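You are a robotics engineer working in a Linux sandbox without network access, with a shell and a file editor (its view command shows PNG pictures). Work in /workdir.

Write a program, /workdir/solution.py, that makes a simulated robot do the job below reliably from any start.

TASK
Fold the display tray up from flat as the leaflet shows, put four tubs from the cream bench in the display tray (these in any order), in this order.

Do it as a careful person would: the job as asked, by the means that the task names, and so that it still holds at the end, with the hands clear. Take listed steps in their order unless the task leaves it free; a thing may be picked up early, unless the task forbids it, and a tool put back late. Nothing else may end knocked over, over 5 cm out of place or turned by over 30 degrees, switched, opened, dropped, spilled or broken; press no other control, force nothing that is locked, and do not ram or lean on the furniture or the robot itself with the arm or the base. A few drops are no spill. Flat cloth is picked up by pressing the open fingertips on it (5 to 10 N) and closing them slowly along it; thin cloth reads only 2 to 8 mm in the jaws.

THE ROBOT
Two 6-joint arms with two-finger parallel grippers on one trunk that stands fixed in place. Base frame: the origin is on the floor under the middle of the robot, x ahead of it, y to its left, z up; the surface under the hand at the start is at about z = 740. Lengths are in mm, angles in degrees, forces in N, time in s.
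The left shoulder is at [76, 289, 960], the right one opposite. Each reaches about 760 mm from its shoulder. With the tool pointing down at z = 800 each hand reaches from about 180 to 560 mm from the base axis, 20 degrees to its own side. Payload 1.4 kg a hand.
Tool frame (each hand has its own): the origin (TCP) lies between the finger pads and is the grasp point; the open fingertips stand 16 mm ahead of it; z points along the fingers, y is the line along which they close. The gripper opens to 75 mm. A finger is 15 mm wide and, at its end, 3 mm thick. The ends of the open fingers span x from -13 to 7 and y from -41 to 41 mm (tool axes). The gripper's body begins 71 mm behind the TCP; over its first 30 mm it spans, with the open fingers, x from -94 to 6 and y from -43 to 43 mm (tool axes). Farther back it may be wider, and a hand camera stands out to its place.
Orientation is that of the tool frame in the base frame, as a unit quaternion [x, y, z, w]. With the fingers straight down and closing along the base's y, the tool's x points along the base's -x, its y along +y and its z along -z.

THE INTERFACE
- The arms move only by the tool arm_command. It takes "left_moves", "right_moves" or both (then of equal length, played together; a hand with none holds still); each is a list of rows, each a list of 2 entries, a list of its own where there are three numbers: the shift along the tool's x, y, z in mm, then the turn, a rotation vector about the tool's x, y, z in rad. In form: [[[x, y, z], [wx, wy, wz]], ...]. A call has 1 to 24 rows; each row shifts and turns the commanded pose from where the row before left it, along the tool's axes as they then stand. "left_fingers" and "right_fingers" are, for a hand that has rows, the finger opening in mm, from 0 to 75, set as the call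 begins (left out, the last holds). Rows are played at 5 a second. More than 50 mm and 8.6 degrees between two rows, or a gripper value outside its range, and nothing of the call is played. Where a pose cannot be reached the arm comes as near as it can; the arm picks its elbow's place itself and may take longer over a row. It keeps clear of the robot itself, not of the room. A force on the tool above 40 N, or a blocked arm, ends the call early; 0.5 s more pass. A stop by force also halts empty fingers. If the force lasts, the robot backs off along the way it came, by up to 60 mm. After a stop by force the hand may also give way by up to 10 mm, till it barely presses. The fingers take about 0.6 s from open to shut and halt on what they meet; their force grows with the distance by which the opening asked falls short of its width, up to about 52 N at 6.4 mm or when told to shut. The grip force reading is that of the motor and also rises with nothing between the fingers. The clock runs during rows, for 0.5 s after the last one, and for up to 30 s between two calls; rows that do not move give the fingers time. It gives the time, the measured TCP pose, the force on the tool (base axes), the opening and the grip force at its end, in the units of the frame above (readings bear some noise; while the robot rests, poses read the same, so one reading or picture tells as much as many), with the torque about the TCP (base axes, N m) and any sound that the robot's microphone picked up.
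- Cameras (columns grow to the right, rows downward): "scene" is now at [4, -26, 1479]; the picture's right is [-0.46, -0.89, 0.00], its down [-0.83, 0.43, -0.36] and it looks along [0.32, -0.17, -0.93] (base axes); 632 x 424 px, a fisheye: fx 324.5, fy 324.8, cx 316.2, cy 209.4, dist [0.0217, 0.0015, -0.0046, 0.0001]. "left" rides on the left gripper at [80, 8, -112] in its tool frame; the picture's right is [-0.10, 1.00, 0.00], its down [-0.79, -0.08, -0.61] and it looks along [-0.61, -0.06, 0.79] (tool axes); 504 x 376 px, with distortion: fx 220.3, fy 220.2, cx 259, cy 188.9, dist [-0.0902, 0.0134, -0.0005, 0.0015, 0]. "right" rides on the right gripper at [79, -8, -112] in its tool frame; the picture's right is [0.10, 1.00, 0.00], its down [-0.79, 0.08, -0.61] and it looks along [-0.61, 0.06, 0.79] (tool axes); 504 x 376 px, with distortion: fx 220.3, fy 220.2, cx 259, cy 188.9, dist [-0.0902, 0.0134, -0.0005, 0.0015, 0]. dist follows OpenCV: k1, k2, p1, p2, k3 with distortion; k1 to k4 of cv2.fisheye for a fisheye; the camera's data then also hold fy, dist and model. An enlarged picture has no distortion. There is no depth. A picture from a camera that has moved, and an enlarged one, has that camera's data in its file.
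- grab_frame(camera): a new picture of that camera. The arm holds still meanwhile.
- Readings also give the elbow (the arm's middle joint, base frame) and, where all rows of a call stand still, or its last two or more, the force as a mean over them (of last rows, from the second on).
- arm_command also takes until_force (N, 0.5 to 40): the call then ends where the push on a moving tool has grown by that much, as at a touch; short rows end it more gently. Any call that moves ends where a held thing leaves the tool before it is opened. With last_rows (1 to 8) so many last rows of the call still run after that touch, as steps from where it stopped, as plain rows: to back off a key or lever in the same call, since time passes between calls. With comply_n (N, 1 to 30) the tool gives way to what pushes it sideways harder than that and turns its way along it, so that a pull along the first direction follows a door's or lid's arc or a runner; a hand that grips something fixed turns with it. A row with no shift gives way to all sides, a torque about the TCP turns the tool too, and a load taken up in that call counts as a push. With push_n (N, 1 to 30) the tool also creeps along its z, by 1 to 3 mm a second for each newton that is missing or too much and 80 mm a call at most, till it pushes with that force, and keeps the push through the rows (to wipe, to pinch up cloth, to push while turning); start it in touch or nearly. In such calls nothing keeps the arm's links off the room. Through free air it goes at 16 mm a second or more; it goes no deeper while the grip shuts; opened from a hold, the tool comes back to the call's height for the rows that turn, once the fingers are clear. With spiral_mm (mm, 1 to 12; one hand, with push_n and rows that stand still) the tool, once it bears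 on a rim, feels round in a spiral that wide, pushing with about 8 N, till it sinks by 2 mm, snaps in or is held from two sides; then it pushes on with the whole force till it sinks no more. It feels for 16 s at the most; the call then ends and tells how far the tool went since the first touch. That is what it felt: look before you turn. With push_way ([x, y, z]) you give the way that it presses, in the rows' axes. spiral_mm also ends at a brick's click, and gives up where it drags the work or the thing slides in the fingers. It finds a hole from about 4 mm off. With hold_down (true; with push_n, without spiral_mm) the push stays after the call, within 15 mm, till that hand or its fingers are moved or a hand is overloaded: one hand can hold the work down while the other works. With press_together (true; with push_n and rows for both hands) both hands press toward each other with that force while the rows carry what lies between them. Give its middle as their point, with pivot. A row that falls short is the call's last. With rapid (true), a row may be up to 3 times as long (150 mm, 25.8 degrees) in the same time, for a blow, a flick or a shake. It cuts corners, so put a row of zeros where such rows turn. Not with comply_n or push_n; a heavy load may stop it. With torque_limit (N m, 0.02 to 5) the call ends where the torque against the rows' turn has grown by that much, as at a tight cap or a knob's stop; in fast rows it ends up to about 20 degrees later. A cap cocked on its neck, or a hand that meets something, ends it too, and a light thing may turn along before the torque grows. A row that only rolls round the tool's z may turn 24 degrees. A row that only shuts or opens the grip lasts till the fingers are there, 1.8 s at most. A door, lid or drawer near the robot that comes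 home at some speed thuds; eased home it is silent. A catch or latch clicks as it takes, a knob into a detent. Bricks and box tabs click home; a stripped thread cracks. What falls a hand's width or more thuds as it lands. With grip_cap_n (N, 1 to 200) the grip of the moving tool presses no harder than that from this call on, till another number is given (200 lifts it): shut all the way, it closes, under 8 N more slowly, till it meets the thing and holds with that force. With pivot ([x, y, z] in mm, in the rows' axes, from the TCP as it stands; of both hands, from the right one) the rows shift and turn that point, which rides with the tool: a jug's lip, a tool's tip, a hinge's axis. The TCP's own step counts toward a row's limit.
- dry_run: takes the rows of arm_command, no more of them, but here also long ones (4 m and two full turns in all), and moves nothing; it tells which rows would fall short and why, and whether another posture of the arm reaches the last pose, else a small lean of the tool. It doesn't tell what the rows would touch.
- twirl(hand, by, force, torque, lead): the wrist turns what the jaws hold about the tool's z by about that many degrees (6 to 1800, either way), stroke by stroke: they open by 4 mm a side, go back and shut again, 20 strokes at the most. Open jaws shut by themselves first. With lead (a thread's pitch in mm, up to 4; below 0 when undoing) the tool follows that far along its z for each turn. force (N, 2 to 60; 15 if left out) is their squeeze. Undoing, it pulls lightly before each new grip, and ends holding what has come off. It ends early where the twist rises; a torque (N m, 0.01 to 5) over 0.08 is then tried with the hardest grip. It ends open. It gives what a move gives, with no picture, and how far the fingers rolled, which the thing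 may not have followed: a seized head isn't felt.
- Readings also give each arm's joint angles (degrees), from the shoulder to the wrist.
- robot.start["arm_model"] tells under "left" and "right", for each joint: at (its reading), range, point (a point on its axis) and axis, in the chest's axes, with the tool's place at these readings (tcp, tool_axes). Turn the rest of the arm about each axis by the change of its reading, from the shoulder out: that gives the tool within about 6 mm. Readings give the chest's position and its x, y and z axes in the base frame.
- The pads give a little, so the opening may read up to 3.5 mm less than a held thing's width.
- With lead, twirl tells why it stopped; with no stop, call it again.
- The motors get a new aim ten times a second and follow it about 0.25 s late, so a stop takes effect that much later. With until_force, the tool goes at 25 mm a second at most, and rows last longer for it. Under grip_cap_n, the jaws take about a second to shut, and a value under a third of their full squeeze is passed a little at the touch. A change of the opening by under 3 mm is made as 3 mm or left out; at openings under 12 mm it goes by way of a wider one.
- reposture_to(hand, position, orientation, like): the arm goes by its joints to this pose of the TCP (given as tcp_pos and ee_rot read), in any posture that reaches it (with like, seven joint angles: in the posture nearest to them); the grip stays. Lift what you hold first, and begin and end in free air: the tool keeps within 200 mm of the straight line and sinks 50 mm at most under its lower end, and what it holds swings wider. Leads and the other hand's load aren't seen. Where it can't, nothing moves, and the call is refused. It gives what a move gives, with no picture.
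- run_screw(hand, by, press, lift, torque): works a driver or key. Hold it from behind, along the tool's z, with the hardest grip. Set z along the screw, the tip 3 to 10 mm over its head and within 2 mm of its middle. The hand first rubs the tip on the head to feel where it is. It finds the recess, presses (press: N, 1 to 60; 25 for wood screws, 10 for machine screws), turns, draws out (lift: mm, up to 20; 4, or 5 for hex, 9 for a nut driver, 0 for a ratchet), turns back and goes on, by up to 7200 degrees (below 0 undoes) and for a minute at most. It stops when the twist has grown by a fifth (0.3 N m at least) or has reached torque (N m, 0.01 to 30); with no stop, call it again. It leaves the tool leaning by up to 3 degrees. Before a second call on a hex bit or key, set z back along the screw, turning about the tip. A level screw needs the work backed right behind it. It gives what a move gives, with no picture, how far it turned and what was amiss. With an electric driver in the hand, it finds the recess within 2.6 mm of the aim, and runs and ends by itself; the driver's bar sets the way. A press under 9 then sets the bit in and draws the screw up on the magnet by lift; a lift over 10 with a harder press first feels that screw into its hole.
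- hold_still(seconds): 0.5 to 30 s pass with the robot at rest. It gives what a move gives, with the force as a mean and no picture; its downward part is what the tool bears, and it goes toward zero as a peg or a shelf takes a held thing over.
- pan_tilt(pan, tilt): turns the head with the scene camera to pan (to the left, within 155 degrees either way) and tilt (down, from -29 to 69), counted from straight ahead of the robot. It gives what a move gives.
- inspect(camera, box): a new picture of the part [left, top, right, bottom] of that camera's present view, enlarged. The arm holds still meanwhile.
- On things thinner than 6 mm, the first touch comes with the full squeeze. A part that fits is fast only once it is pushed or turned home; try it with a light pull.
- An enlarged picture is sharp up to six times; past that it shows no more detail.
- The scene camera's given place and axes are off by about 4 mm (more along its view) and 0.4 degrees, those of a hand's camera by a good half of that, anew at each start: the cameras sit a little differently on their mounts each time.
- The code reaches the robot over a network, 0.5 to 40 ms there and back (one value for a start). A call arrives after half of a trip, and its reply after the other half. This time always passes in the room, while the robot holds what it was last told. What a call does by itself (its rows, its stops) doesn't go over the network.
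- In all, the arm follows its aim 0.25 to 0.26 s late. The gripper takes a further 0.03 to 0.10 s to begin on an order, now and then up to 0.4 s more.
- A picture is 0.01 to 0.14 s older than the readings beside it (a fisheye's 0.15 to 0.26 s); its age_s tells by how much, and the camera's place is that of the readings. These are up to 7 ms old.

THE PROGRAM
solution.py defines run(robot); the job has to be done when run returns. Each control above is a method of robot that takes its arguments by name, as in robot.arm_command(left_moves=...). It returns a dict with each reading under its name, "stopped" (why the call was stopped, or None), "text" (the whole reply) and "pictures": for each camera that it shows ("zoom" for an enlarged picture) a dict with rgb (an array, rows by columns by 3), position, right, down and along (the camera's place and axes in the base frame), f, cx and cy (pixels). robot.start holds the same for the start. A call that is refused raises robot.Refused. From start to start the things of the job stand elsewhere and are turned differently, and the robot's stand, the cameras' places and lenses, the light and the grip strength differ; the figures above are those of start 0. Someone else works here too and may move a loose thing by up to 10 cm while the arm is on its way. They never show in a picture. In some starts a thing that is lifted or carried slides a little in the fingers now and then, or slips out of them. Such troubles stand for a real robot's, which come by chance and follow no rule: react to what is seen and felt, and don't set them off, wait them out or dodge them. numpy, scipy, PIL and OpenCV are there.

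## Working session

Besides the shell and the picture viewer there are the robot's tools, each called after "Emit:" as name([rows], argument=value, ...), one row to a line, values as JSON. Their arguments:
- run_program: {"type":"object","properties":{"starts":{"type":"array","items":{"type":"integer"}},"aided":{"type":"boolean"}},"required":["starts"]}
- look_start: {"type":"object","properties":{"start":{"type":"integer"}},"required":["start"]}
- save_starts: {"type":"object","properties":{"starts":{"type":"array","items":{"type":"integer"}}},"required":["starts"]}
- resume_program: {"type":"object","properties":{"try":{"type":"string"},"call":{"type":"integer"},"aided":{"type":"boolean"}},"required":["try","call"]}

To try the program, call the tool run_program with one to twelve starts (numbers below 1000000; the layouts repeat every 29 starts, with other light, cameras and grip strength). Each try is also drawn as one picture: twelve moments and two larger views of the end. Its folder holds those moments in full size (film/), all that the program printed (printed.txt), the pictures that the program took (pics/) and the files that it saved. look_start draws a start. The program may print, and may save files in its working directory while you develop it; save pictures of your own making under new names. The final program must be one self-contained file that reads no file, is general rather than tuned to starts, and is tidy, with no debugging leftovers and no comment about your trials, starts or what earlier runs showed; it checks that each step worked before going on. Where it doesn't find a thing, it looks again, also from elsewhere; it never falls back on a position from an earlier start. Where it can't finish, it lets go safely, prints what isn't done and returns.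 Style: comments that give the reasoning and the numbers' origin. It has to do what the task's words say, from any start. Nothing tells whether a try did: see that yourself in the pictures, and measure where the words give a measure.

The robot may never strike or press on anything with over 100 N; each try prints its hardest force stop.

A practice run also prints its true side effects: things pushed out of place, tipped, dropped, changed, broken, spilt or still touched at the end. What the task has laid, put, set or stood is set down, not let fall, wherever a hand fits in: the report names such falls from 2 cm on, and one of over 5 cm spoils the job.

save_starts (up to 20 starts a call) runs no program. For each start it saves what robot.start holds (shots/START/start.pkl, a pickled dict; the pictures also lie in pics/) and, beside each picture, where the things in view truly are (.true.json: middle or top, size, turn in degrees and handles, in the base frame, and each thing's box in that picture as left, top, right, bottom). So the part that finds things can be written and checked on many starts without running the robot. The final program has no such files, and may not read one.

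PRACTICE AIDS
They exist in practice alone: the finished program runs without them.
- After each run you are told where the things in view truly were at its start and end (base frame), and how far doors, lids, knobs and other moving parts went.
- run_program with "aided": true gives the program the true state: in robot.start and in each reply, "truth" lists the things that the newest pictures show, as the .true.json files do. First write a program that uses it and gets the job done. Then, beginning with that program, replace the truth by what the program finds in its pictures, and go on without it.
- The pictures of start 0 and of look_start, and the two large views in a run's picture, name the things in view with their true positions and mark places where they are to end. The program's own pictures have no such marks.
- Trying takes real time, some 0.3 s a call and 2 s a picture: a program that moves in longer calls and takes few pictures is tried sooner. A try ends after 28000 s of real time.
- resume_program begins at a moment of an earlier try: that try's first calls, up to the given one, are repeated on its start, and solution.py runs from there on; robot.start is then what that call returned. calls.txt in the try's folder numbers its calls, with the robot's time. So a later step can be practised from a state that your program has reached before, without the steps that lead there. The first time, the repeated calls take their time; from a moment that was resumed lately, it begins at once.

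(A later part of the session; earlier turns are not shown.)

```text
truly, at the end (base frame, mm): display tray middle [442.0, 81.0, 741.0], turned 89.0 degrees; tub middle [404.0, 42.0, 783.0], turned -123.0 degrees; display tray inside top [438.0, 81.0, 743.0], turned 89.0 degrees; tub middle [476.0, 113.0, 783.0], turned -105.0 degrees; tub middle [472.0, 47.0, 783.0], turned -99.0 degrees; tub middle [401.0, 110.0, 783.0], turned -23.0 degrees; display tray right back ear middle [398.0, 167.0, 765.0], turned to 89.7 degrees (shut 90.0, open 0.0); display tray right wall top middle [443.0, 167.0, 789.0], turned to 91.7 degrees (shut 90.0, open 0.0); display tray right outer wall middle [443.0, 170.0, 766.0], turned to 89.4 degrees (shut 90.0, open 0.0); display tray right inner wall middle [443.0, 163.0, 766.0], turned to 87.4 degrees (shut 90.0, open 0.0); display tray back wall middle [360.0, 83.0, 766.0], turned to 89.3 degrees (shut 90.0, open 0.0)
truly, parts that move: display tray right inner wall turns from 90 (shut) to 0 (open) degrees: 0 at the start, 0 to 110.4 on the way, 87.4 at the end; display tray right wall top turns from 90 (shut) to 0 (open) degrees: 0 at the start, 0 to 99.9 on the way, 91.7 at the end; display tray left front ear turns from 90 (shut) to 0 (open) degrees: 0 at the start, -78.2 to 161.2 on the way, 89.6 at the end; display tray right outer wall turns from 90 (shut) to 0 (open) degrees: 0 at the start, 0 to 90.5 on the way, 89.4 at the end; display tray left outer wall turns from 90 (shut) to 0 (open) degrees: 0 at the start, -0.8 to 93.4 on the way, 89.4 at the end; display tray left wall top turns from 90 (shut) to 0 (open) degrees: 0 at the start, -0.2 to 99.4 on the way, 90.3 at the end; display tray left inner wall turns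 from 90 (shut) to 0 (open) degrees: 0 at the start, 0 to 110.1 on the way, 88.8 at the end; display tray right back ear turns from 90 (shut) to 0 (open) degrees: 0 at the start, -76.3 to 159.2 on the way, 89.7 at the end
Done: the tray is folded and locked, and the four tubs stand in it.

start 50005: the program ran to its end; ended at 575 s after 364 calls; force stops 0; side effects: none; picture: runs/104_start50005/film.png
truly, at the start (base frame, mm): display tray middle [449.0, -39.0, 741.0], turned -108.0 degrees; tub middle [424.0, 205.0, 780.0], turned -73.0 degrees; display tray inside top [453.0, -40.0, 743.0], turned -108.0 degrees; tub middle [560.0, 220.0, 780.0], turned -105.0 degrees; tub middle [570.0, -284.0, 780.0], turned -108.0 degrees; tub middle [447.0, -298.0, 780.0], turned -99.0 degrees; display tray right inner wall middle [396.0, -197.0, 741.0], turned to 0.0 degrees (shut 90.0, open 0.0); display tray right wall top middle [405.0, -171.0, 741.0], turned to 0.0 degrees (shut 90.0, open 0.0); display tray left front ear middle [388.0, 110.0, 741.0], turned to 0.0 degrees (shut 90.0, open 0.0); display tray front wall middle [349.0, -5.0, 741.0], turned to 0.0 degrees (shut 90.0, open 0.0); display tray right outer wall middle [413.0, -145.0, 741.0], turned to 0.0 degrees (shut 90.0, open 0.0); display tray right front ear middle [312.0, -121.0, 741.0], turned to 0.0 degrees (shut 90.0, open 0.0); display tray right back ear middle [510.0, -187.0, 741.0], turned to 0.0 degrees (shut 90.0, open 0.0); display tray left outer wall middle [484.0, 68.0, 741.0], turned to 0.0 degrees (shut 90.0, open 0.0); display tray left wall top middle [493.0, 94.0, 741.0], turned to 0.0 degrees (shut 90.0, open 0.0); display tray left inner wall middle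 [502.0, 120.0, 741.0], turned to 0.0 degrees (shut 90.0, open 0.0)
truly, at the end (base frame, mm): display tray middle [443.0, 0.0, 741.0], turned -89.0 degrees; tub middle [472.0, 41.0, 783.0], turned -141.0 degrees; display tray inside top [447.0, 0.0, 743.0], turned -89.0 degrees; tub middle [476.0, -38.0, 783.0], turned -67.0 degrees; tub middle [406.0, -41.0, 783.0], turned -134.0 degrees; tub middle [403.0, 36.0, 783.0], turned -88.0 degrees; display tray right front ear middle [399.0, -86.0, 765.0], turned to 89.7 degrees (shut 90.0, open 0.0); display tray right wall top middle [444.0, -85.0, 789.0], turned to 92.2 degrees (shut 90.0, open 0.0); display tray left front ear middle [396.0, 85.0, 765.0], turned to 89.7 degrees (shut 90.0, open 0.0); display tray right outer wall middle [444.0, -88.0, 766.0], turned to 89.4 degrees (shut 90.0, open 0.0)
truly, parts that move: display tray right inner wall turns from 90 (shut) to 0 (open) degrees: 0 at the start, 0 to 111.1 on the way, 87 at the end; display tray right wall top turns from 90 (shut) to 0 (open) degrees: 0 at the start, 0 to 99.2 on the way, 92.2 at the end; display tray left front ear turns from 90 (shut) to 0 (open) degrees: 0 at the start, -77.8 to 162.8 on the way, 89.7 at the end; display tray front wall turns from 90 (shut) to 0 (open) degrees: 0 at the start, -0.1 to 161 on the way, 89.3 at the end; display tray right outer wall turns from 90 (shut) to 0 (open) degrees: 0 at the start, 0 to 92.1 on the way, 89.4 at the end; display tray right front ear turns from 90 (shut) to 0 (open) degrees: 0 at the start, -77.8 to 158.3 on the way, 89.7 at the end; display tray right back ear turns from 90 (shut) to 0 (open) degrees: 0 at the start, -77.4 to 160.9 on the way, 89.6 at the end; display tray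 left outer wall turns from 90 (shut) to 0 (open) degrees: 0 at the start, 0 to 90.5 on the way, 89.4 at the end
Done: the tray is folded and locked, and the four tubs stand in it.

start 50006: the program ran to its end; ended at 585 s after 381 calls; force stops 0; side effects: none; picture: runs/104_start50006/film.png
truly, at the start (base frame, mm): display tray middle [474.0, -71.0, 741.0], turned -91.0 degrees; tub middle [500.0, -453.0, 780.0], turned -55.0 degrees; display tray inside top [478.0, -71.0, 743.0], turned -91.0 degrees; tub middle [509.0, 251.0, 780.0], turned -120.0 degrees; tub middle [405.0, 200.0, 780.0], turned -88.0 degrees; tub middle [389.0, -304.0, 780.0], turned -128.0 degrees; display tray left front ear middle [372.0, 53.0, 741.0], turned to 0.0 degrees (shut 90.0, open 0.0); display tray left wall top middle [477.0, 69.0, 741.0], turned to 0.0 degrees (shut 90.0, open 0.0); display tray left inner wall middle [478.0, 96.0, 741.0], turned to 0.0 degrees (shut 90.0, open 0.0); display tray front wall middle [368.0, -69.0, 741.0], turned to 0.0 degrees (shut 90.0, open 0.0); display tray left outer wall middle [476.0, 41.0, 741.0], turned to 0.0 degrees (shut 90.0, open 0.0); display tray left back ear middle [581.0, 48.0, 741.0], turned to 0.0 degrees (shut 90.0, open 0.0); display tray right front ear middle [367.0, -190.0, 741.0], turned to 0.0 degrees (shut 90.0, open 0.0); display tray back wall middle [580.0, -73.0, 741.0], turned to 0.0 degrees (shut 90.0, open 0.0); display tray right outer wall middle [472.0, -184.0, 741.0], turned to 0.0 degrees (shut 90.0, open 0.0); display tray right wall top middle [471.0, -211.0, 741.0], turned to 0.0 degrees (shut 90.0, open 0.0)
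truly, at the end (base frame, mm): display tray middle [434.0, -14.0, 741.0], turned -91.0 degrees; tub middle [466.0, -51.0, 783.0], turned -96.0 degrees; display tray inside top [438.0, -14.0, 743.0], turned -91.0 degrees; tub middle [467.0, 25.0, 783.0], turned -157.0 degrees; tub middle [398.0, 25.0, 783.0], turned -93.0 degrees; tub middle [393.0, -51.0, 783.0], turned -66.0 degrees; display tray right front ear middle [388.0, -98.0, 765.0], turned to 89.7 degrees (shut 90.0, open 0.0); display tray left front ear middle [391.0, 72.0, 765.0], turned to 89.7 degrees (shut 90.0, open 0.0); display tray right wall top middle [433.0, -99.0, 790.0], turned to 89.7 degrees (shut 90.0, open 0.0); display tray left wall top middle [436.0, 72.0, 789.0], turned to 92.4 degrees (shut 90.0, open 0.0)
truly, parts that move: display tray left front ear turns from 90 (shut) to 0 (open) degrees: 0 at the start, -77.4 to 162.2 on the way, 89.7 at the end; display tray left wall top turns from 90 (shut) to 0 (open) degrees: 0 at the start, -0.5 to 100 on the way, 92.4 at the end; display tray left inner wall turns from 90 (shut) to 0 (open) degrees: 0 at the start, -1.4 to 110.9 on the way, 86.7 at the end; display tray front wall turns from 90 (shut) to 0 (open) degrees: 0 at the start, -0.1 to 160.9 on the way, 89.3 at the end; display tray left outer wall turns from 90 (shut) to 0 (open) degrees: 0 at the start, 0 to 90.5 on the way, 89.4 at the end; display tray left back ear turns from 90 (shut) to 0 (open) degrees: 0 at the start, -78.5 to 166.7 on the way, 89.7 at the end; display tray right front ear turns from 90 (shut) to 0 (open) degrees: 0 at the start, -77.4 to 159.5 on the way, 89.7 at the end; display tray back wall turns from 90 (shut) to 0 (open) degrees: 0 at the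 start, -0.1 to 161.2 on the way, 89.3 at the end
Done: the tray is folded and locked, and the four tubs stand in it.

start 50007: the program ran to its end; ended at 557 s after 357 calls; force stops 0; side effects: none; picture: runs/104_start50007/film.png
truly, at the start (base frame, mm): display tray middle [484.0, 18.0, 741.0], turned 117.0 degrees; tub middle [261.0, -139.0, 780.0], turned -84.0 degrees; display tray inside top [480.0, 16.0, 743.0], turned 117.0 degrees; tub middle [302.0, 222.0, 780.0], turned -64.0 degrees; tub middle [351.0, -181.0, 780.0], turned -115.0 degrees; tub middle [445.0, 367.0, 780.0], turned -82.0 degrees; display tray right back ear middle [335.0, 78.0, 741.0], turned to 0.0 degrees (shut 90.0, open 0.0); display tray right inner wall middle [407.0, 166.0, 741.0], turned to 0.0 degrees (shut 90.0, open 0.0); display tray back wall middle [390.0, -30.0, 741.0], turned to 0.0 degrees (shut 90.0, open 0.0); display tray right wall top middle [419.0, 143.0, 741.0], turned to 0.0 degrees (shut 90.0, open 0.0); display tray right outer wall middle [432.0, 118.0, 741.0], turned to 0.0 degrees (shut 90.0, open 0.0); display tray left back ear middle [447.0, -138.0, 741.0], turned to 0.0 degrees (shut 90.0, open 0.0); display tray right front ear middle [521.0, 174.0, 741.0], turned to 0.0 degrees (shut 90.0, open 0.0); display tray left outer wall middle [535.0, -82.0, 741.0], turned to 0.0 degrees (shut 90.0, open 0.0); display tray left wall top middle [548.0, -106.0, 741.0], turned to 0.0 degrees (shut 90.0, open 0.0); display tray left inner wall middle [560.0, -130.0, 741.0], turned to 0.0 degrees (shut 90.0, open 0.0)
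truly, at the end (base frame, mm): display tray middle [431.0, 9.0, 741.0], turned -89.0 degrees; tub middle [395.0, -28.0, 783.0], turned -129.0 degrees; display tray inside top [435.0, 9.0, 743.0], turned -89.0 degrees; tub middle [467.0, -31.0, 783.0], turned -72.0 degrees; tub middle [394.0, 44.0, 783.0], turned -55.0 degrees; tub middle [465.0, 51.0, 783.0], turned -165.0 degrees; display tray left front ear middle [385.0, 93.0, 765.0], turned to 89.7 degrees (shut 90.0, open 0.0); display tray right front ear middle [387.0, -77.0, 765.0], turned to 89.7 degrees (shut 90.0, open 0.0); display tray left wall top middle [430.0, 94.0, 789.0], turned to 91.7 degrees (shut 90.0, open 0.0); display tray right wall top middle [432.0, -77.0, 790.0], turned to 90.5 degrees (shut 90.0, open 0.0)
truly, parts that move: display tray right back ear turns from 90 (shut) to 0 (open) degrees: 0 at the start, -78.6 to 160.3 on the way, 89.6 at the end; display tray right inner wall turns from 90 (shut) to 0 (open) degrees: 0 at the start, 0 to 110.5 on the way, 88.6 at the end; display tray back wall turns from 90 (shut) to 0 (open) degrees: 0 at the start, -0.1 to 161.1 on the way, 89.3 at the end; display tray right wall top turns from 90 (shut) to 0 (open) degrees: 0 at the start, 0 to 99.3 on the way, 90.5 at the end; display tray right outer wall turns from 90 (shut) to 0 (open) degrees: 0 at the start, -0.1 to 92.4 on the way, 89.4 at the end; display tray left back ear turns from 90 (shut) to 0 (open) degrees: 0 at the start, -78.2 to 165.7 on the way, 89.7 at the end; display tray right front ear turns from 90 (shut) to 0 (open) degrees: 0 at the start, -78.8 to 160.8 on the way, 89.7 at the end; display tray left outer wall turns from 90 (shut) to 0 (open) degrees: 0 at the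 start, 0 to 90.5 on the way, 89.4 at the end
Done: the tray is folded and locked, and the four tubs stand in it.

start 50008: the program ran to its end; ended at 623 s after 394 calls; force stops 0; side effects: none; picture: runs/104_start50008/film.png
truly, at the start (base frame, mm): display tray middle [518.0, 43.0, 741.0], turned 71.0 degrees; tub middle [495.0, -245.0, 780.0], turned -111.0 degrees; display tray inside top [514.0, 44.0, 743.0], turned 71.0 degrees; tub middle [591.0, -223.0, 780.0], turned -115.0 degrees; tub middle [418.0, 356.0, 780.0], turned -115.0 degrees; tub middle [535.0, 342.0, 780.0], turned -84.0 degrees; display tray back wall middle [418.0, 76.0, 741.0], turned to 0.0 degrees (shut 90.0, open 0.0); display tray right back ear middle [458.0, 191.0, 741.0], turned to 0.0 degrees (shut 90.0, open 0.0); display tray left back ear middle [380.0, -39.0, 741.0], turned to 0.0 degrees (shut 90.0, open 0.0); display tray right outer wall middle [554.0, 149.0, 741.0], turned to 0.0 degrees (shut 90.0, open 0.0); display tray right wall top middle [562.0, 175.0, 741.0], turned to 0.0 degrees (shut 90.0, open 0.0); display tray right inner wall middle [571.0, 201.0, 741.0], turned to 0.0 degrees (shut 90.0, open 0.0); display tray left outer wall middle [482.0, -64.0, 741.0], turned to 0.0 degrees (shut 90.0, open 0.0); display tray left wall top middle [473.0, -90.0, 741.0], turned to 0.0 degrees (shut 90.0, open 0.0); display tray left inner wall middle [465.0, -115.0, 741.0], turned to 0.0 degrees (shut 90.0, open 0.0); display tray front wall middle [618.0, 9.0, 741.0], turned to 0.0 degrees (shut 90.0, open 0.0)
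truly, at the end (base frame, mm): display tray middle [479.0, -3.0, 741.0], turned 91.0 degrees; tub middle [507.0, -42.0, 783.0], turned -94.0 degrees; display tray inside top [475.0, -3.0, 743.0], turned 91.0 degrees; tub middle [437.0, -41.0, 783.0], turned -144.0 degrees; tub middle [508.0, 36.0, 783.0], turned -170.0 degrees; tub middle [441.0, 33.0, 783.0], turned -130.0 degrees; display tray left back ear middle [435.0, -89.0, 765.0], turned to 89.7 degrees (shut 90.0, open 0.0)
truly, parts that move: display tray back wall turns from 90 (shut) to 0 (open) degrees: 0 at the start, -0.1 to 161.1 on the way, 89.3 at the end; display tray right back ear turns from 90 (shut) to 0 (open) degrees: 0 at the start, -78.4 to 155.1 on the way, 89.7 at the end; display tray left back ear turns from 90 (shut) to 0 (open) degrees: 0 at the start, -78.4 to 159.1 on the way, 89.7 at the end; display tray right outer wall turns from 90 (shut) to 0 (open) degrees: 0 at the start, 0 to 90.5 on the way, 89.4 at the end; display tray right wall top turns from 90 (shut) to 0 (open) degrees: 0 at the start, -0.7 to 99.8 on the way, 92.2 at the end; display tray right inner wall turns from 90 (shut) to 0 (open) degrees: 0 at the start, -0.8 to 110.3 on the way, 87 at the end; display tray left outer wall turns from 90 (shut) to 0 (open) degrees: 0 at the start, -0.1 to 92.9 on the way, 89.4 at the end; display tray left wall top turns from 90 (shut) to 0 (open) degrees: 0 at the start, 0 to 99.1 on the way, 92.6 at the end
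Done: the tray is folded and locked, and the four tubs stand in it.

start 50009: the program ran to its end; ended at 694 s after 469 calls; force stops 1, the hardest at 40 N; side effects: none; picture: runs/104_start50009/film.png
truly, at the start (base frame, mm): display tray middle [453.0, 43.0, 741.0], turned 87.0 degrees; tub middle [577.0, 321.0, 780.0], turned -74.0 degrees; display tray inside top [449.0, 43.0, 743.0], turned 87.0 degrees; tub middle [313.0, -179.0, 780.0], turned -107.0 degrees; tub middle [364.0, -347.0, 780.0], turned -69.0 degrees; tub middle [377.0, 340.0, 780.0], turned -93.0 degrees; display tray left back ear middle [342.0, -73.0, 741.0], turned to 0.0 degrees (shut 90.0, open 0.0); display tray left inner wall middle [444.0, -123.0, 741.0], turned to 0.0 degrees (shut 90.0, open 0.0); display tray left wall top middle [445.0, -96.0, 741.0], turned to 0.0 degrees (shut 90.0, open 0.0); display tray left outer wall middle [447.0, -69.0, 741.0], turned to 0.0 degrees (shut 90.0, open 0.0); display tray back wall middle [347.0, 49.0, 741.0], turned to 0.0 degrees (shut 90.0, open 0.0); display tray left front ear middle [550.0, -84.0, 741.0], turned to 0.0 degrees (shut 90.0, open 0.0); display tray front wall middle [558.0, 38.0, 741.0], turned to 0.0 degrees (shut 90.0, open 0.0); display tray right back ear middle [355.0, 170.0, 741.0], turned to 0.0 degrees (shut 90.0, open 0.0); display tray right outer wall middle [458.0, 156.0, 741.0], turned to 0.0 degrees (shut 90.0, open 0.0); display tray right wall top middle [460.0, 183.0, 741.0], turned to 0.0 degrees (shut 90.0, open 0.0)
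truly, at the end (base frame, mm): display tray middle [443.0, -13.0, 741.0], turned 91.0 degrees; tub middle [472.0, 15.0, 783.0], turned -85.0 degrees; display tray inside top [439.0, -13.0, 743.0], turned 91.0 degrees; tub middle [509.0, 172.0, 764.0], turned -52.0 degrees; tub middle [477.0, -52.0, 783.0], turned -90.0 degrees; tub middle [404.0, 24.0, 783.0], turned -110.0 degrees; display tray left back ear middle [400.0, -99.0, 765.0], turned to 89.7 degrees (shut 90.0, open 0.0); display tray left wall top middle [445.0, -99.0, 790.0], turned to 90.6 degrees (shut 90.0, open 0.0); display tray right back ear middle [397.0, 71.0, 765.0], turned to 89.7 degrees (shut 90.0, open 0.0); display tray left outer wall middle [445.0, -102.0, 766.0], turned to 89.4 degrees (shut 90.0, open 0.0); display tray right wall top middle [442.0, 72.0, 789.0], turned to 92.8 degrees (shut 90.0, open 0.0); display tray left inner wall middle [445.0, -95.0, 766.0], turned to 88.6 degrees (shut 90.0, open 0.0)
truly, parts that move: display tray left back ear turns from 90 (shut) to 0 (open) degrees: 0 at the start, -77.7 to 161.2 on the way, 89.7 at the end; display tray left inner wall turns from 90 (shut) to 0 (open) degrees: 0 at the start, 0 to 110.6 on the way, 88.6 at the end; display tray left wall top turns from 90 (shut) to 0 (open) degrees: 0 at the start, -0.1 to 99.3 on the way, 90.6 at the end; display tray left outer wall turns from 90 (shut) to 0 (open) degrees: 0 at the start, 0 to 92.6 on the way, 89.4 at the end; display tray back wall turns from 90 (shut) to 0 (open) degrees: 0 at the start, -0.1 to 160.8 on the way, 89.3 at the end; display tray left front ear turns from 90 (shut) to 0 (open) degrees: 0 at the start, -77.5 to 160.3 on the way, 89.6 at the end; display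 tray front wall turns from 90 (shut) to 0 (open) degrees: 0 at the start, -0.1 to 160.9 on the way, 89.3 at the end; display tray right back ear turns from 90 (shut) to 0 (open) degrees: 0 at the start, -76.2 to 164.3 on the way, 89.7 at the end
drag was interrupted: stopped in row 3 (left hand): the force on the tool passed its limit at 40 N (the readings are from after the stop); the commanded pose is now the measured one
stand_in_tray was interrupted: stopped in row 16 (left hand): the held thing left the tool; the commanded pose is now the measured one
stand_in_tray was interrupted: the fingers missed the tub
stand_in_tray was interrupted: the tub is not where it was
stand_in_tray was interrupted: the fingers missed the tub
stand_in_tray was interrupted: the tub is not where it was
stand_in_tray was interrupted: the tub is not where it was
stand_in_tray was interrupted: the tub is not where it was
stand_in_tray was interrupted: the tub is not where it was
stand_in_tray was interrupted: the tub is not where it was
stand_in_tray was interrupted: the tub is not where it was
stand_in_tray was interrupted: the tub is not where it was
stand_in_tray was interrupted: the tub is not where it was
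stand_in_tray was interrupted: the tub is not where it was
Stopped, because stand_in_tray did not succeed. Not done: 1 of the tubs.

start 50010: the program ran to its end; ended at 590 s after 378 calls; force stops 0; side effects: none; picture: runs/104_start50010/film.png
truly, at the start (base frame, mm): display tray middle [444.0, 29.0, 741.0], turned 95.0 degrees; tub middle [372.0, 295.0, 780.0], turned -91.0 degrees; display tray inside top [440.0, 28.0, 743.0], turned 95.0 degrees; tub middle [352.0, -309.0, 780.0], turned -106.0 degrees; tub middle [566.0, 321.0, 780.0], turned -130.0 degrees; tub middle [571.0, -208.0, 780.0], turned -108.0 degrees; display tray left back ear middle [349.0, -101.0, 741.0], turned to 0.0 degrees (shut 90.0, open 0.0); display tray right back ear middle [330.0, 141.0, 741.0], turned to 0.0 degrees (shut 90.0, open 0.0); display tray right wall top middle [433.0, 168.0, 741.0], turned to 0.0 degrees (shut 90.0, open 0.0); display tray right outer wall middle [435.0, 141.0, 741.0], turned to 0.0 degrees (shut 90.0, open 0.0); display tray right inner wall middle [430.0, 195.0, 741.0], turned to 0.0 degrees (shut 90.0, open 0.0); display tray back wall middle [338.0, 20.0, 741.0], turned to 0.0 degrees (shut 90.0, open 0.0); display tray left outer wall middle [452.0, -84.0, 741.0], turned to 0.0 degrees (shut 90.0, open 0.0); display tray left wall top middle [455.0, -111.0, 741.0], turned to 0.0 degrees (shut 90.0, open 0.0); display tray left inner wall middle [457.0, -138.0, 741.0], turned to 0.0 degrees (shut 90.0, open 0.0); display tray right front ear middle [538.0, 158.0, 741.0], turned to 0.0 degrees (shut 90.0, open 0.0)
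truly, at the end (base frame, mm): display tray middle [441.0, -6.0, 741.0], turned -88.0 degrees; tub middle [477.0, -42.0, 783.0], turned -85.0 degrees; display tray inside top [445.0, -6.0, 743.0], turned -88.0 degrees; tub middle [404.0, -39.0, 783.0], turned -115.0 degrees; tub middle [405.0, 30.0, 783.0], turned -140.0 degrees; tub middle [470.0, 27.0, 783.0], turned -48.0 degrees; display tray right front ear middle [399.0, -92.0, 765.0], turned to 89.7 degrees (shut 90.0, open 0.0); display tray left front ear middle [394.0, 78.0, 765.0], turned to 89.7 degrees (shut 90.0, open 0.0); display tray right wall top middle [444.0, -91.0, 789.0], turned to 90.6 degrees (shut 90.0, open 0.0); display tray left wall top middle [439.0, 79.0, 789.0], turned to 94.2 degrees (shut 90.0, open 0.0); display tray right outer wall middle [444.0, -94.0, 766.0], turned to 89.4 degrees (shut 90.0, open 0.0)
truly, parts that move: display tray left back ear turns from 90 (shut) to 0 (open) degrees: 0 at the start, -78.9 to 165.1 on the way, 89.7 at the end; display tray right back ear turns from 90 (shut) to 0 (open) degrees: 0 at the start, -78.9 to 161.2 on the way, 89.6 at the end; display tray right wall top turns from 90 (shut) to 0 (open) degrees: 0 at the start, -0.1 to 99.2 on the way, 90.6 at the end; display tray right outer wall turns from 90 (shut) to 0 (open) degrees: 0 at the start, 0 to 92.4 on the way, 89.4 at the end; display tray right inner wall turns from 90 (shut) to 0 (open) degrees: 0 at the start, 0 to 111.5 on the way, 88.5 at the end; display tray back wall turns from 90 (shut) to 0 (open) degrees: 0 at the start, -0.1 to 161.3 on the way, 89.3 at the end; display tray left outer wall turns from 90 (shut) to 0 (open) degrees: 0 at the start, 0 to 90.5 on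 the way, 89.4 at the end; display tray left wall top turns from 90 (shut) to 0 (open) degrees: 0 at the start, 0 to 99.9 on the way, 94.2 at the end
Done: the tray is folded and locked, and the four tubs stand in it.

start 50011: the program ran to its end; ended at 609 s after 383 calls; force stops 0; side effects: none; picture: runs/104_start50011/film.png
truly, at the start (base frame, mm): display tray middle [403.0, -2.0, 741.0], turned 68.0 degrees; tub middle [292.0, 317.0, 780.0], turned -66.0 degrees; display tray inside top [399.0, 0.0, 743.0], turned 68.0 degrees; tub middle [468.0, -287.0, 780.0], turned -93.0 degrees; tub middle [276.0, -301.0, 780.0], turned -72.0 degrees; tub middle [265.0, 232.0, 780.0], turned -94.0 degrees; display tray left inner wall middle [339.0, -156.0, 741.0], turned to 0.0 degrees (shut 90.0, open 0.0); display tray left wall top middle [349.0, -131.0, 741.0], turned to 0.0 degrees (shut 90.0, open 0.0); display tray right back ear middle [352.0, 150.0, 741.0], turned to 0.0 degrees (shut 90.0, open 0.0); display tray left outer wall middle [360.0, -106.0, 741.0], turned to 0.0 degrees (shut 90.0, open 0.0); display tray back wall middle [305.0, 39.0, 741.0], turned to 0.0 degrees (shut 90.0, open 0.0); display tray left front ear middle [453.0, -154.0, 741.0], turned to 0.0 degrees (shut 90.0, open 0.0); display tray right outer wall middle [445.0, 102.0, 741.0], turned to 0.0 degrees (shut 90.0, open 0.0); display tray left back ear middle [260.0, -74.0, 741.0], turned to 0.0 degrees (shut 90.0, open 0.0); display tray right wall top middle [456.0, 128.0, 741.0], turned to 0.0 degrees (shut 90.0, open 0.0); display tray right inner wall middle [466.0, 153.0, 741.0], turned to 0.0 degrees (shut 90.0, open 0.0)
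truly, at the end (base frame, mm): display tray middle [435.0, 84.0, 741.0], turned -90.0 degrees; tub middle [398.0, 117.0, 783.0], turned -53.0 degrees; display tray inside top [439.0, 84.0, 743.0], turned -90.0 degrees; tub middle [468.0, 117.0, 783.0], turned -95.0 degrees; tub middle [466.0, 41.0, 783.0], turned -19.0 degrees; tub middle [395.0, 46.0, 783.0], turned -66.0 degrees; display tray left front ear middle [389.0, 169.0, 765.0], turned to 89.7 degrees (shut 90.0, open 0.0); display tray left wall top middle [435.0, 170.0, 789.0], turned to 91.0 degrees (shut 90.0, open 0.0); display tray left outer wall middle [435.0, 173.0, 766.0], turned to 89.4 degrees (shut 90.0, open 0.0); display tray left inner wall middle [435.0, 166.0, 766.0], turned to 88.2 degrees (shut 90.0, open 0.0); display tray front wall middle [353.0, 84.0, 766.0], turned to 89.3 degrees (shut 90.0, open 0.0)
truly, parts that move: display tray left inner wall turns from 90 (shut) to 0 (open) degrees: 0 at the start, 0 to 110.1 on the way, 88.2 at the end; display tray left wall top turns from 90 (shut) to 0 (open) degrees: 0 at the start, 0 to 99.9 on the way, 91 at the end; display tray right back ear turns from 90 (shut) to 0 (open) degrees: 0 at the start, -78.9 to 162 on the way, 89.6 at the end; display tray left outer wall turns from 90 (shut) to 0 (open) degrees: 0 at the start, 0 to 90.5 on the way, 89.4 at the end; display tray back wall turns from 90 (shut) to 0 (open) degrees: 0 at the start, -0.1 to 161.2 on the way, 89.3 at the end; display tray left front ear turns from 90 (shut) to 0 (open) degrees: 0 at the start, -77.7 to 159.9 on the way, 89.7 at the end; display tray right outer wall turns from 90 (shut) to 0 (open) degrees: 0 at the start, 0 to 91.5 on the way, 89.4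 at the end; display tray left back ear turns from 90 (shut) to 0 (open) degrees: 0 at the start, -78.9 to 159.5 on the way, 89.7 at the end
Done: the tray is folded and locked, and the four tubs stand in it.

start 50012: the program ran to its end; ended at 624 s after 399 calls; force stops 1, the hardest at 40 N; side effects: none; picture: runs/104_start50012/film.png
truly, at the start (base frame, mm): display tray middle [449.0, 111.0, 741.0], turned -131.0 degrees; tub middle [423.0, -136.0, 780.0], turned -86.0 degrees; display tray inside top [452.0, 109.0, 743.0], turned -131.0 degrees; tub middle [281.0, 324.0, 780.0], turned -67.0 degrees; tub middle [293.0, -137.0, 780.0], turned -87.0 degrees; tub middle [502.0, 355.0, 780.0], turned -97.0 degrees; display tray left front ear middle [449.0, 272.0, 741.0], turned to 0.0 degrees (shut 90.0, open 0.0); display tray front wall middle [369.0, 180.0, 741.0], turned to 0.0 degrees (shut 90.0, open 0.0); display tray right inner wall middle [341.0, -15.0, 741.0], turned to 0.0 degrees (shut 90.0, open 0.0); display tray right wall top middle [358.0, 5.0, 741.0], turned to 0.0 degrees (shut 90.0, open 0.0); display tray right outer wall middle [376.0, 26.0, 741.0], turned to 0.0 degrees (shut 90.0, open 0.0); display tray right front ear middle [291.0, 87.0, 741.0], turned to 0.0 degrees (shut 90.0, open 0.0); display tray left outer wall middle [523.0, 197.0, 741.0], turned to 0.0 degrees (shut 90.0, open 0.0); display tray left wall top middle [540.0, 218.0, 741.0], turned to 0.0 degrees (shut 90.0, open 0.0); display tray left inner wall middle [558.0, 238.0, 741.0], turned to 0.0 degrees (shut 90.0, open 0.0); display tray right back ear middle [449.0, -49.0, 741.0], turned to 0.0 degrees (shut 90.0, open 0.0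)
truly, at the end (base frame, mm): display tray middle [428.0, 55.0, 741.0], turned -88.0 degrees; tub middle [460.0, 17.0, 783.0], turned -77.0 degrees; display tray inside top [432.0, 56.0, 743.0], turned -88.0 degrees; tub middle [463.0, 92.0, 783.0], turned -141.0 degrees; tub middle [392.0, 89.0, 783.0], turned -75.0 degrees; tub middle [398.0, 17.0, 783.0], turned -118.0 degrees; display tray left front ear middle [381.0, 139.0, 765.0], turned to 89.7 degrees (shut 90.0, open 0.0); display tray left wall top middle [426.0, 141.0, 789.0], turned to 93.3 degrees (shut 90.0, open 0.0); display tray left outer wall middle [426.0, 144.0, 766.0], turned to 89.4 degrees (shut 90.0, open 0.0); display tray left inner wall middle [426.0, 137.0, 765.0], turned to 85.8 degrees (shut 90.0, open 0.0)
truly, parts that move: display tray left front ear turns from 90 (shut) to 0 (open) degrees: 0 at the start, -78.7 to 160.7 on the way, 89.7 at the end; display tray front wall turns from 90 (shut) to 0 (open) degrees: 0 at the start, -0.1 to 161.2 on the way, 89.3 at the end; display tray right inner wall turns from 90 (shut) to 0 (open) degrees: 0 at the start, 0 to 109.7 on the way, 85.9 at the end; display tray right wall top turns from 90 (shut) to 0 (open) degrees: 0 at the start, 0 to 99.6 on the way, 93.3 at the end; display tray right outer wall turns from 90 (shut) to 0 (open) degrees: 0 at the start, 0 to 92.8 on the way, 89.4 at the end; display tray right front ear turns from 90 (shut) to 0 (open) degrees: 0 at the start, -78.7 to 157.3 on the way, 89.7 at the end; display tray left outer wall turns from 90 (shut) to 0 (open) degrees: 0 at the start, 0 to 90.5 on the way, 89.4 at the end; display tray left wall top turns from 90 (shut) to 0 (open) degrees: 0 at the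 start, -0.2 to 100 on the way, 93.3 at the end
fold_end was interrupted: stopped in row 5 (right hand): the force on the tool passed its limit at 40 N (the readings are from after the stop); the commanded pose is now the measured one
Done: the tray is folded and locked, and the four tubs stand in it.
```

View /workdir/runs/104_start50009/film.png

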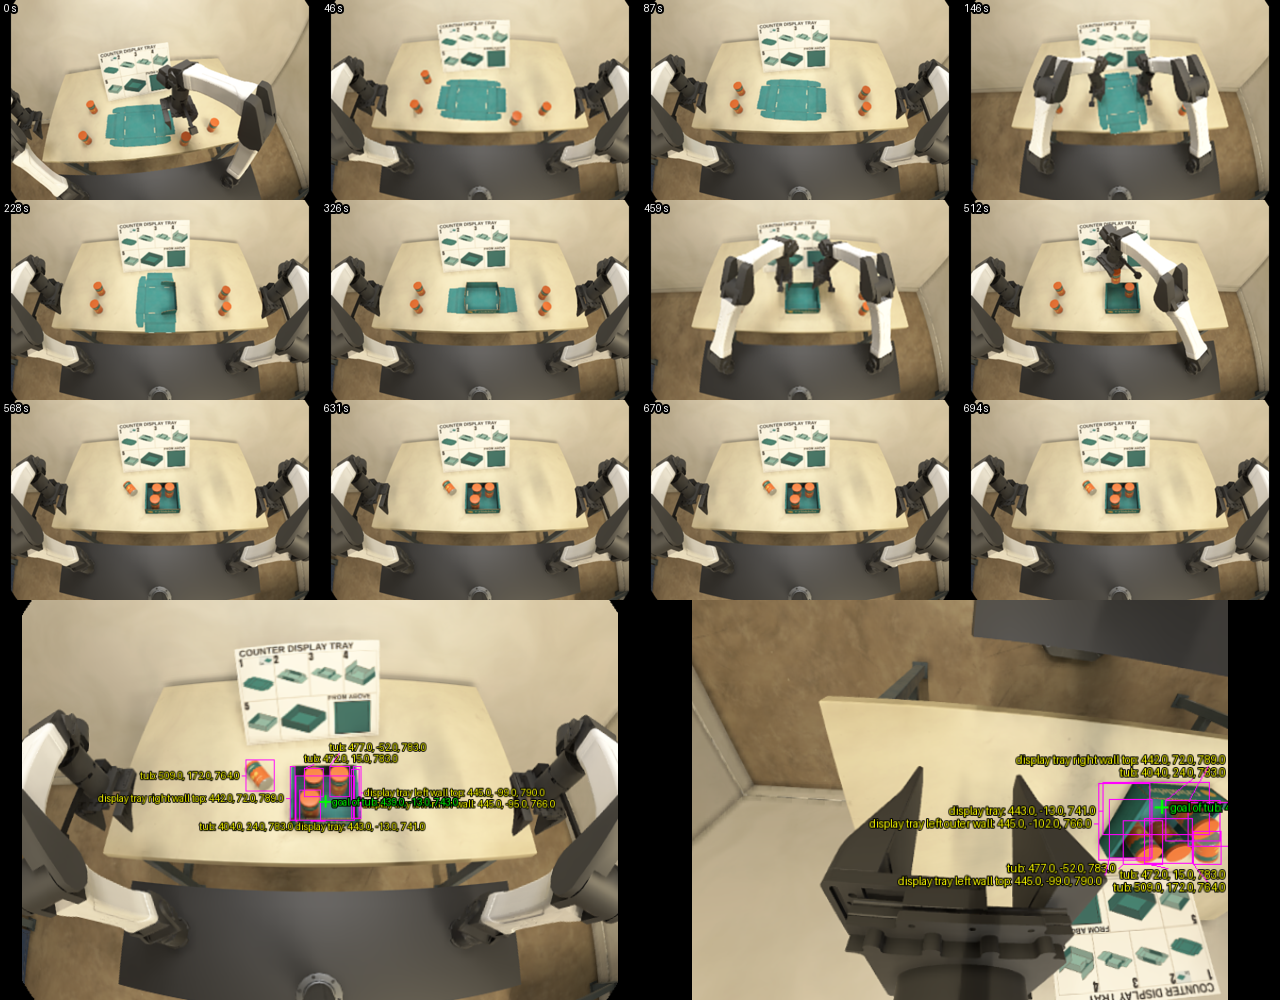

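```bash
cd /workdir && cp solution.py solution_final_104.py; cp -r fin fin_104; sed -n 300,400p runs/104_start50009/calls.txt | tr '\n' ';'; ls runs/104_start50009/pics | tail -150 | grep png | tr '\n' ' '; grep -h "left the tool" runs/*/printed.txt | cut -c1-100 | sort | uniq -c | sort -rn | head -20
```

```text
300 454.8 s arm_command;301 456.6 s arm_command;302 458.0 s arm_command;303 459.3 s arm_command;304 460.2 s arm_command;305 464.1 s arm_command;306 465.7 s arm_command;307 468.6 s arm_command;308 470.3 s arm_command;309 474.3 s arm_command;310 474.3 s grab_frame;311 474.3 s inspect;312 474.5 s inspect;313 476.5 s arm_command;314 477.2 s arm_command;315 477.2 s grab_frame;316 480.5 s arm_command;317 483.4 s arm_command;318 487.2 s arm_command;319 487.2 s grab_frame;320 491.0 s arm_command;321 492.1 s arm_command;322 493.6 s arm_command;323 497.3 s arm_command;324 497.3 s grab_frame;325 497.3 s inspect;326 497.5 s inspect;327 499.9 s arm_command;328 500.6 s arm_command;329 500.6 s grab_frame;330 504.1 s arm_command;331 507.0 s arm_command;332 511.5 s arm_command;333 511.5 s grab_frame;334 516.7 s arm_command;335 517.8 s arm_command;336 519.1 s arm_command;337 523.6 s arm_command;338 523.6 s grab_frame;339 523.7 s inspect;340 523.9 s inspect;341 525.8 s arm_command;342 526.5 s arm_command;343 526.5 s grab_frame;344 529.9 s arm_command;345 532.8 s arm_command;346 536.6 s arm_command;347 536.6 s grab_frame;348 540.4 s arm_command;349 541.5 s arm_command;350 542.8 s arm_command;351 546.8 s arm_command;352 546.8 s grab_frame;353 546.8 s inspect;354 547.0 s inspect;355 550.0 s arm_command;356 550.8 s arm_command;357 550.8 s grab_frame;358 554.1 s arm_command;359 557.1 s arm_command;360 561.6 s arm_command;361 562.7 s arm_command;362 563.4 s reposture_to;363 564.1 s reposture_to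;364 567.7 s arm_command;365 567.7 s grab_frame;366 567.7 s inspect;367 567.9 s inspect;368 571.6 s arm_command;369 572.3 s arm_command;370 572.3 s grab_frame;371 573.3 s arm_command;372 574.0 s arm_command;373 574.0 s grab_frame;374 577.5 s arm_command;375 583.0 s arm_command;376 584.7 s arm_command;377 587.7 s arm_command;378 587.7 s grab_frame;379 587.7 s inspect;380 587.9 s inspect;381 591.6 s arm_command;382 592.4 s arm_command;383 592.4 s grab_frame;384 595.5 s arm_command;385 595.5 s grab_frame;386 595.5 s inspect;387 595.8 s inspect;388 599.5 s arm_command;389 600.2 s arm_command;390 600.2 s grab_frame;391 601.2 s arm_command;392 601.9 s arm_command;393 601.9 s grab_frame;394 605.4 s arm_command;395 610.9 s arm_command;396 612.6 s arm_command;397 615.6 s arm_command;398 615.6 s grab_frame;399 615.6 s inspect;400 615.9 s inspect;304_left.png 347_scene.png 348_zoom.png 349_zoom.png 352_right.png 356_scene.png 361_scene.png 362_zoom.png 363_zoom.png 366_right.png 370_scene.png 375_scene.png 376_zoom.png 377_zoom.png 380_left.png 384_scene.png 389_scene.png 390_zoom.png 391_zoom.png 394_left.png 402_scene.png 403_zoom.png 404_zoom.png 407_left.png 410_left.png 415_scene.png 416_zoom.png 417_zoom.png 420_left.png 422_scene.png 423_zoom.png 424_zoom.png 427_left.png 430_left.png 435_scene.png 436_zoom.png 437_zoom.png 440_left.png 442_scene.png 443_zoom.png 444_zoom.png 447_left.png 449_scene.png 450_zoom.png 451_zoom.png 454_left.png 457_left.png 459_scene.png 460_zoom.png 461_zoom.png 464_left.png 466_scene.png 467_zoom.png 468_zoom.png 471_left.png 474_left.png 476_scene.png 477_zoom.png 478_zoom.png 481_left.png 483_scene.png 484_zoom.png 485_zoom.png 488_left.png 490_scene.png 491_zoom.png 492_zoom.png 495_left.png 497_scene.png 498_zoom.png 499_zoom.png 502_left.png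 504_scene.png 505_zoom.png 506_zoom.png       1 stand_in_tray was interrupted: stopped in row 2 (left hand): the held thing left the tool; the comma
      1 stand_in_tray was interrupted: stopped in row 16 (left hand): the held thing left the tool; the comm
      1 fold_end was interrupted: stopped in row 3 (right hand): the held thing left the tool; the commanded
```

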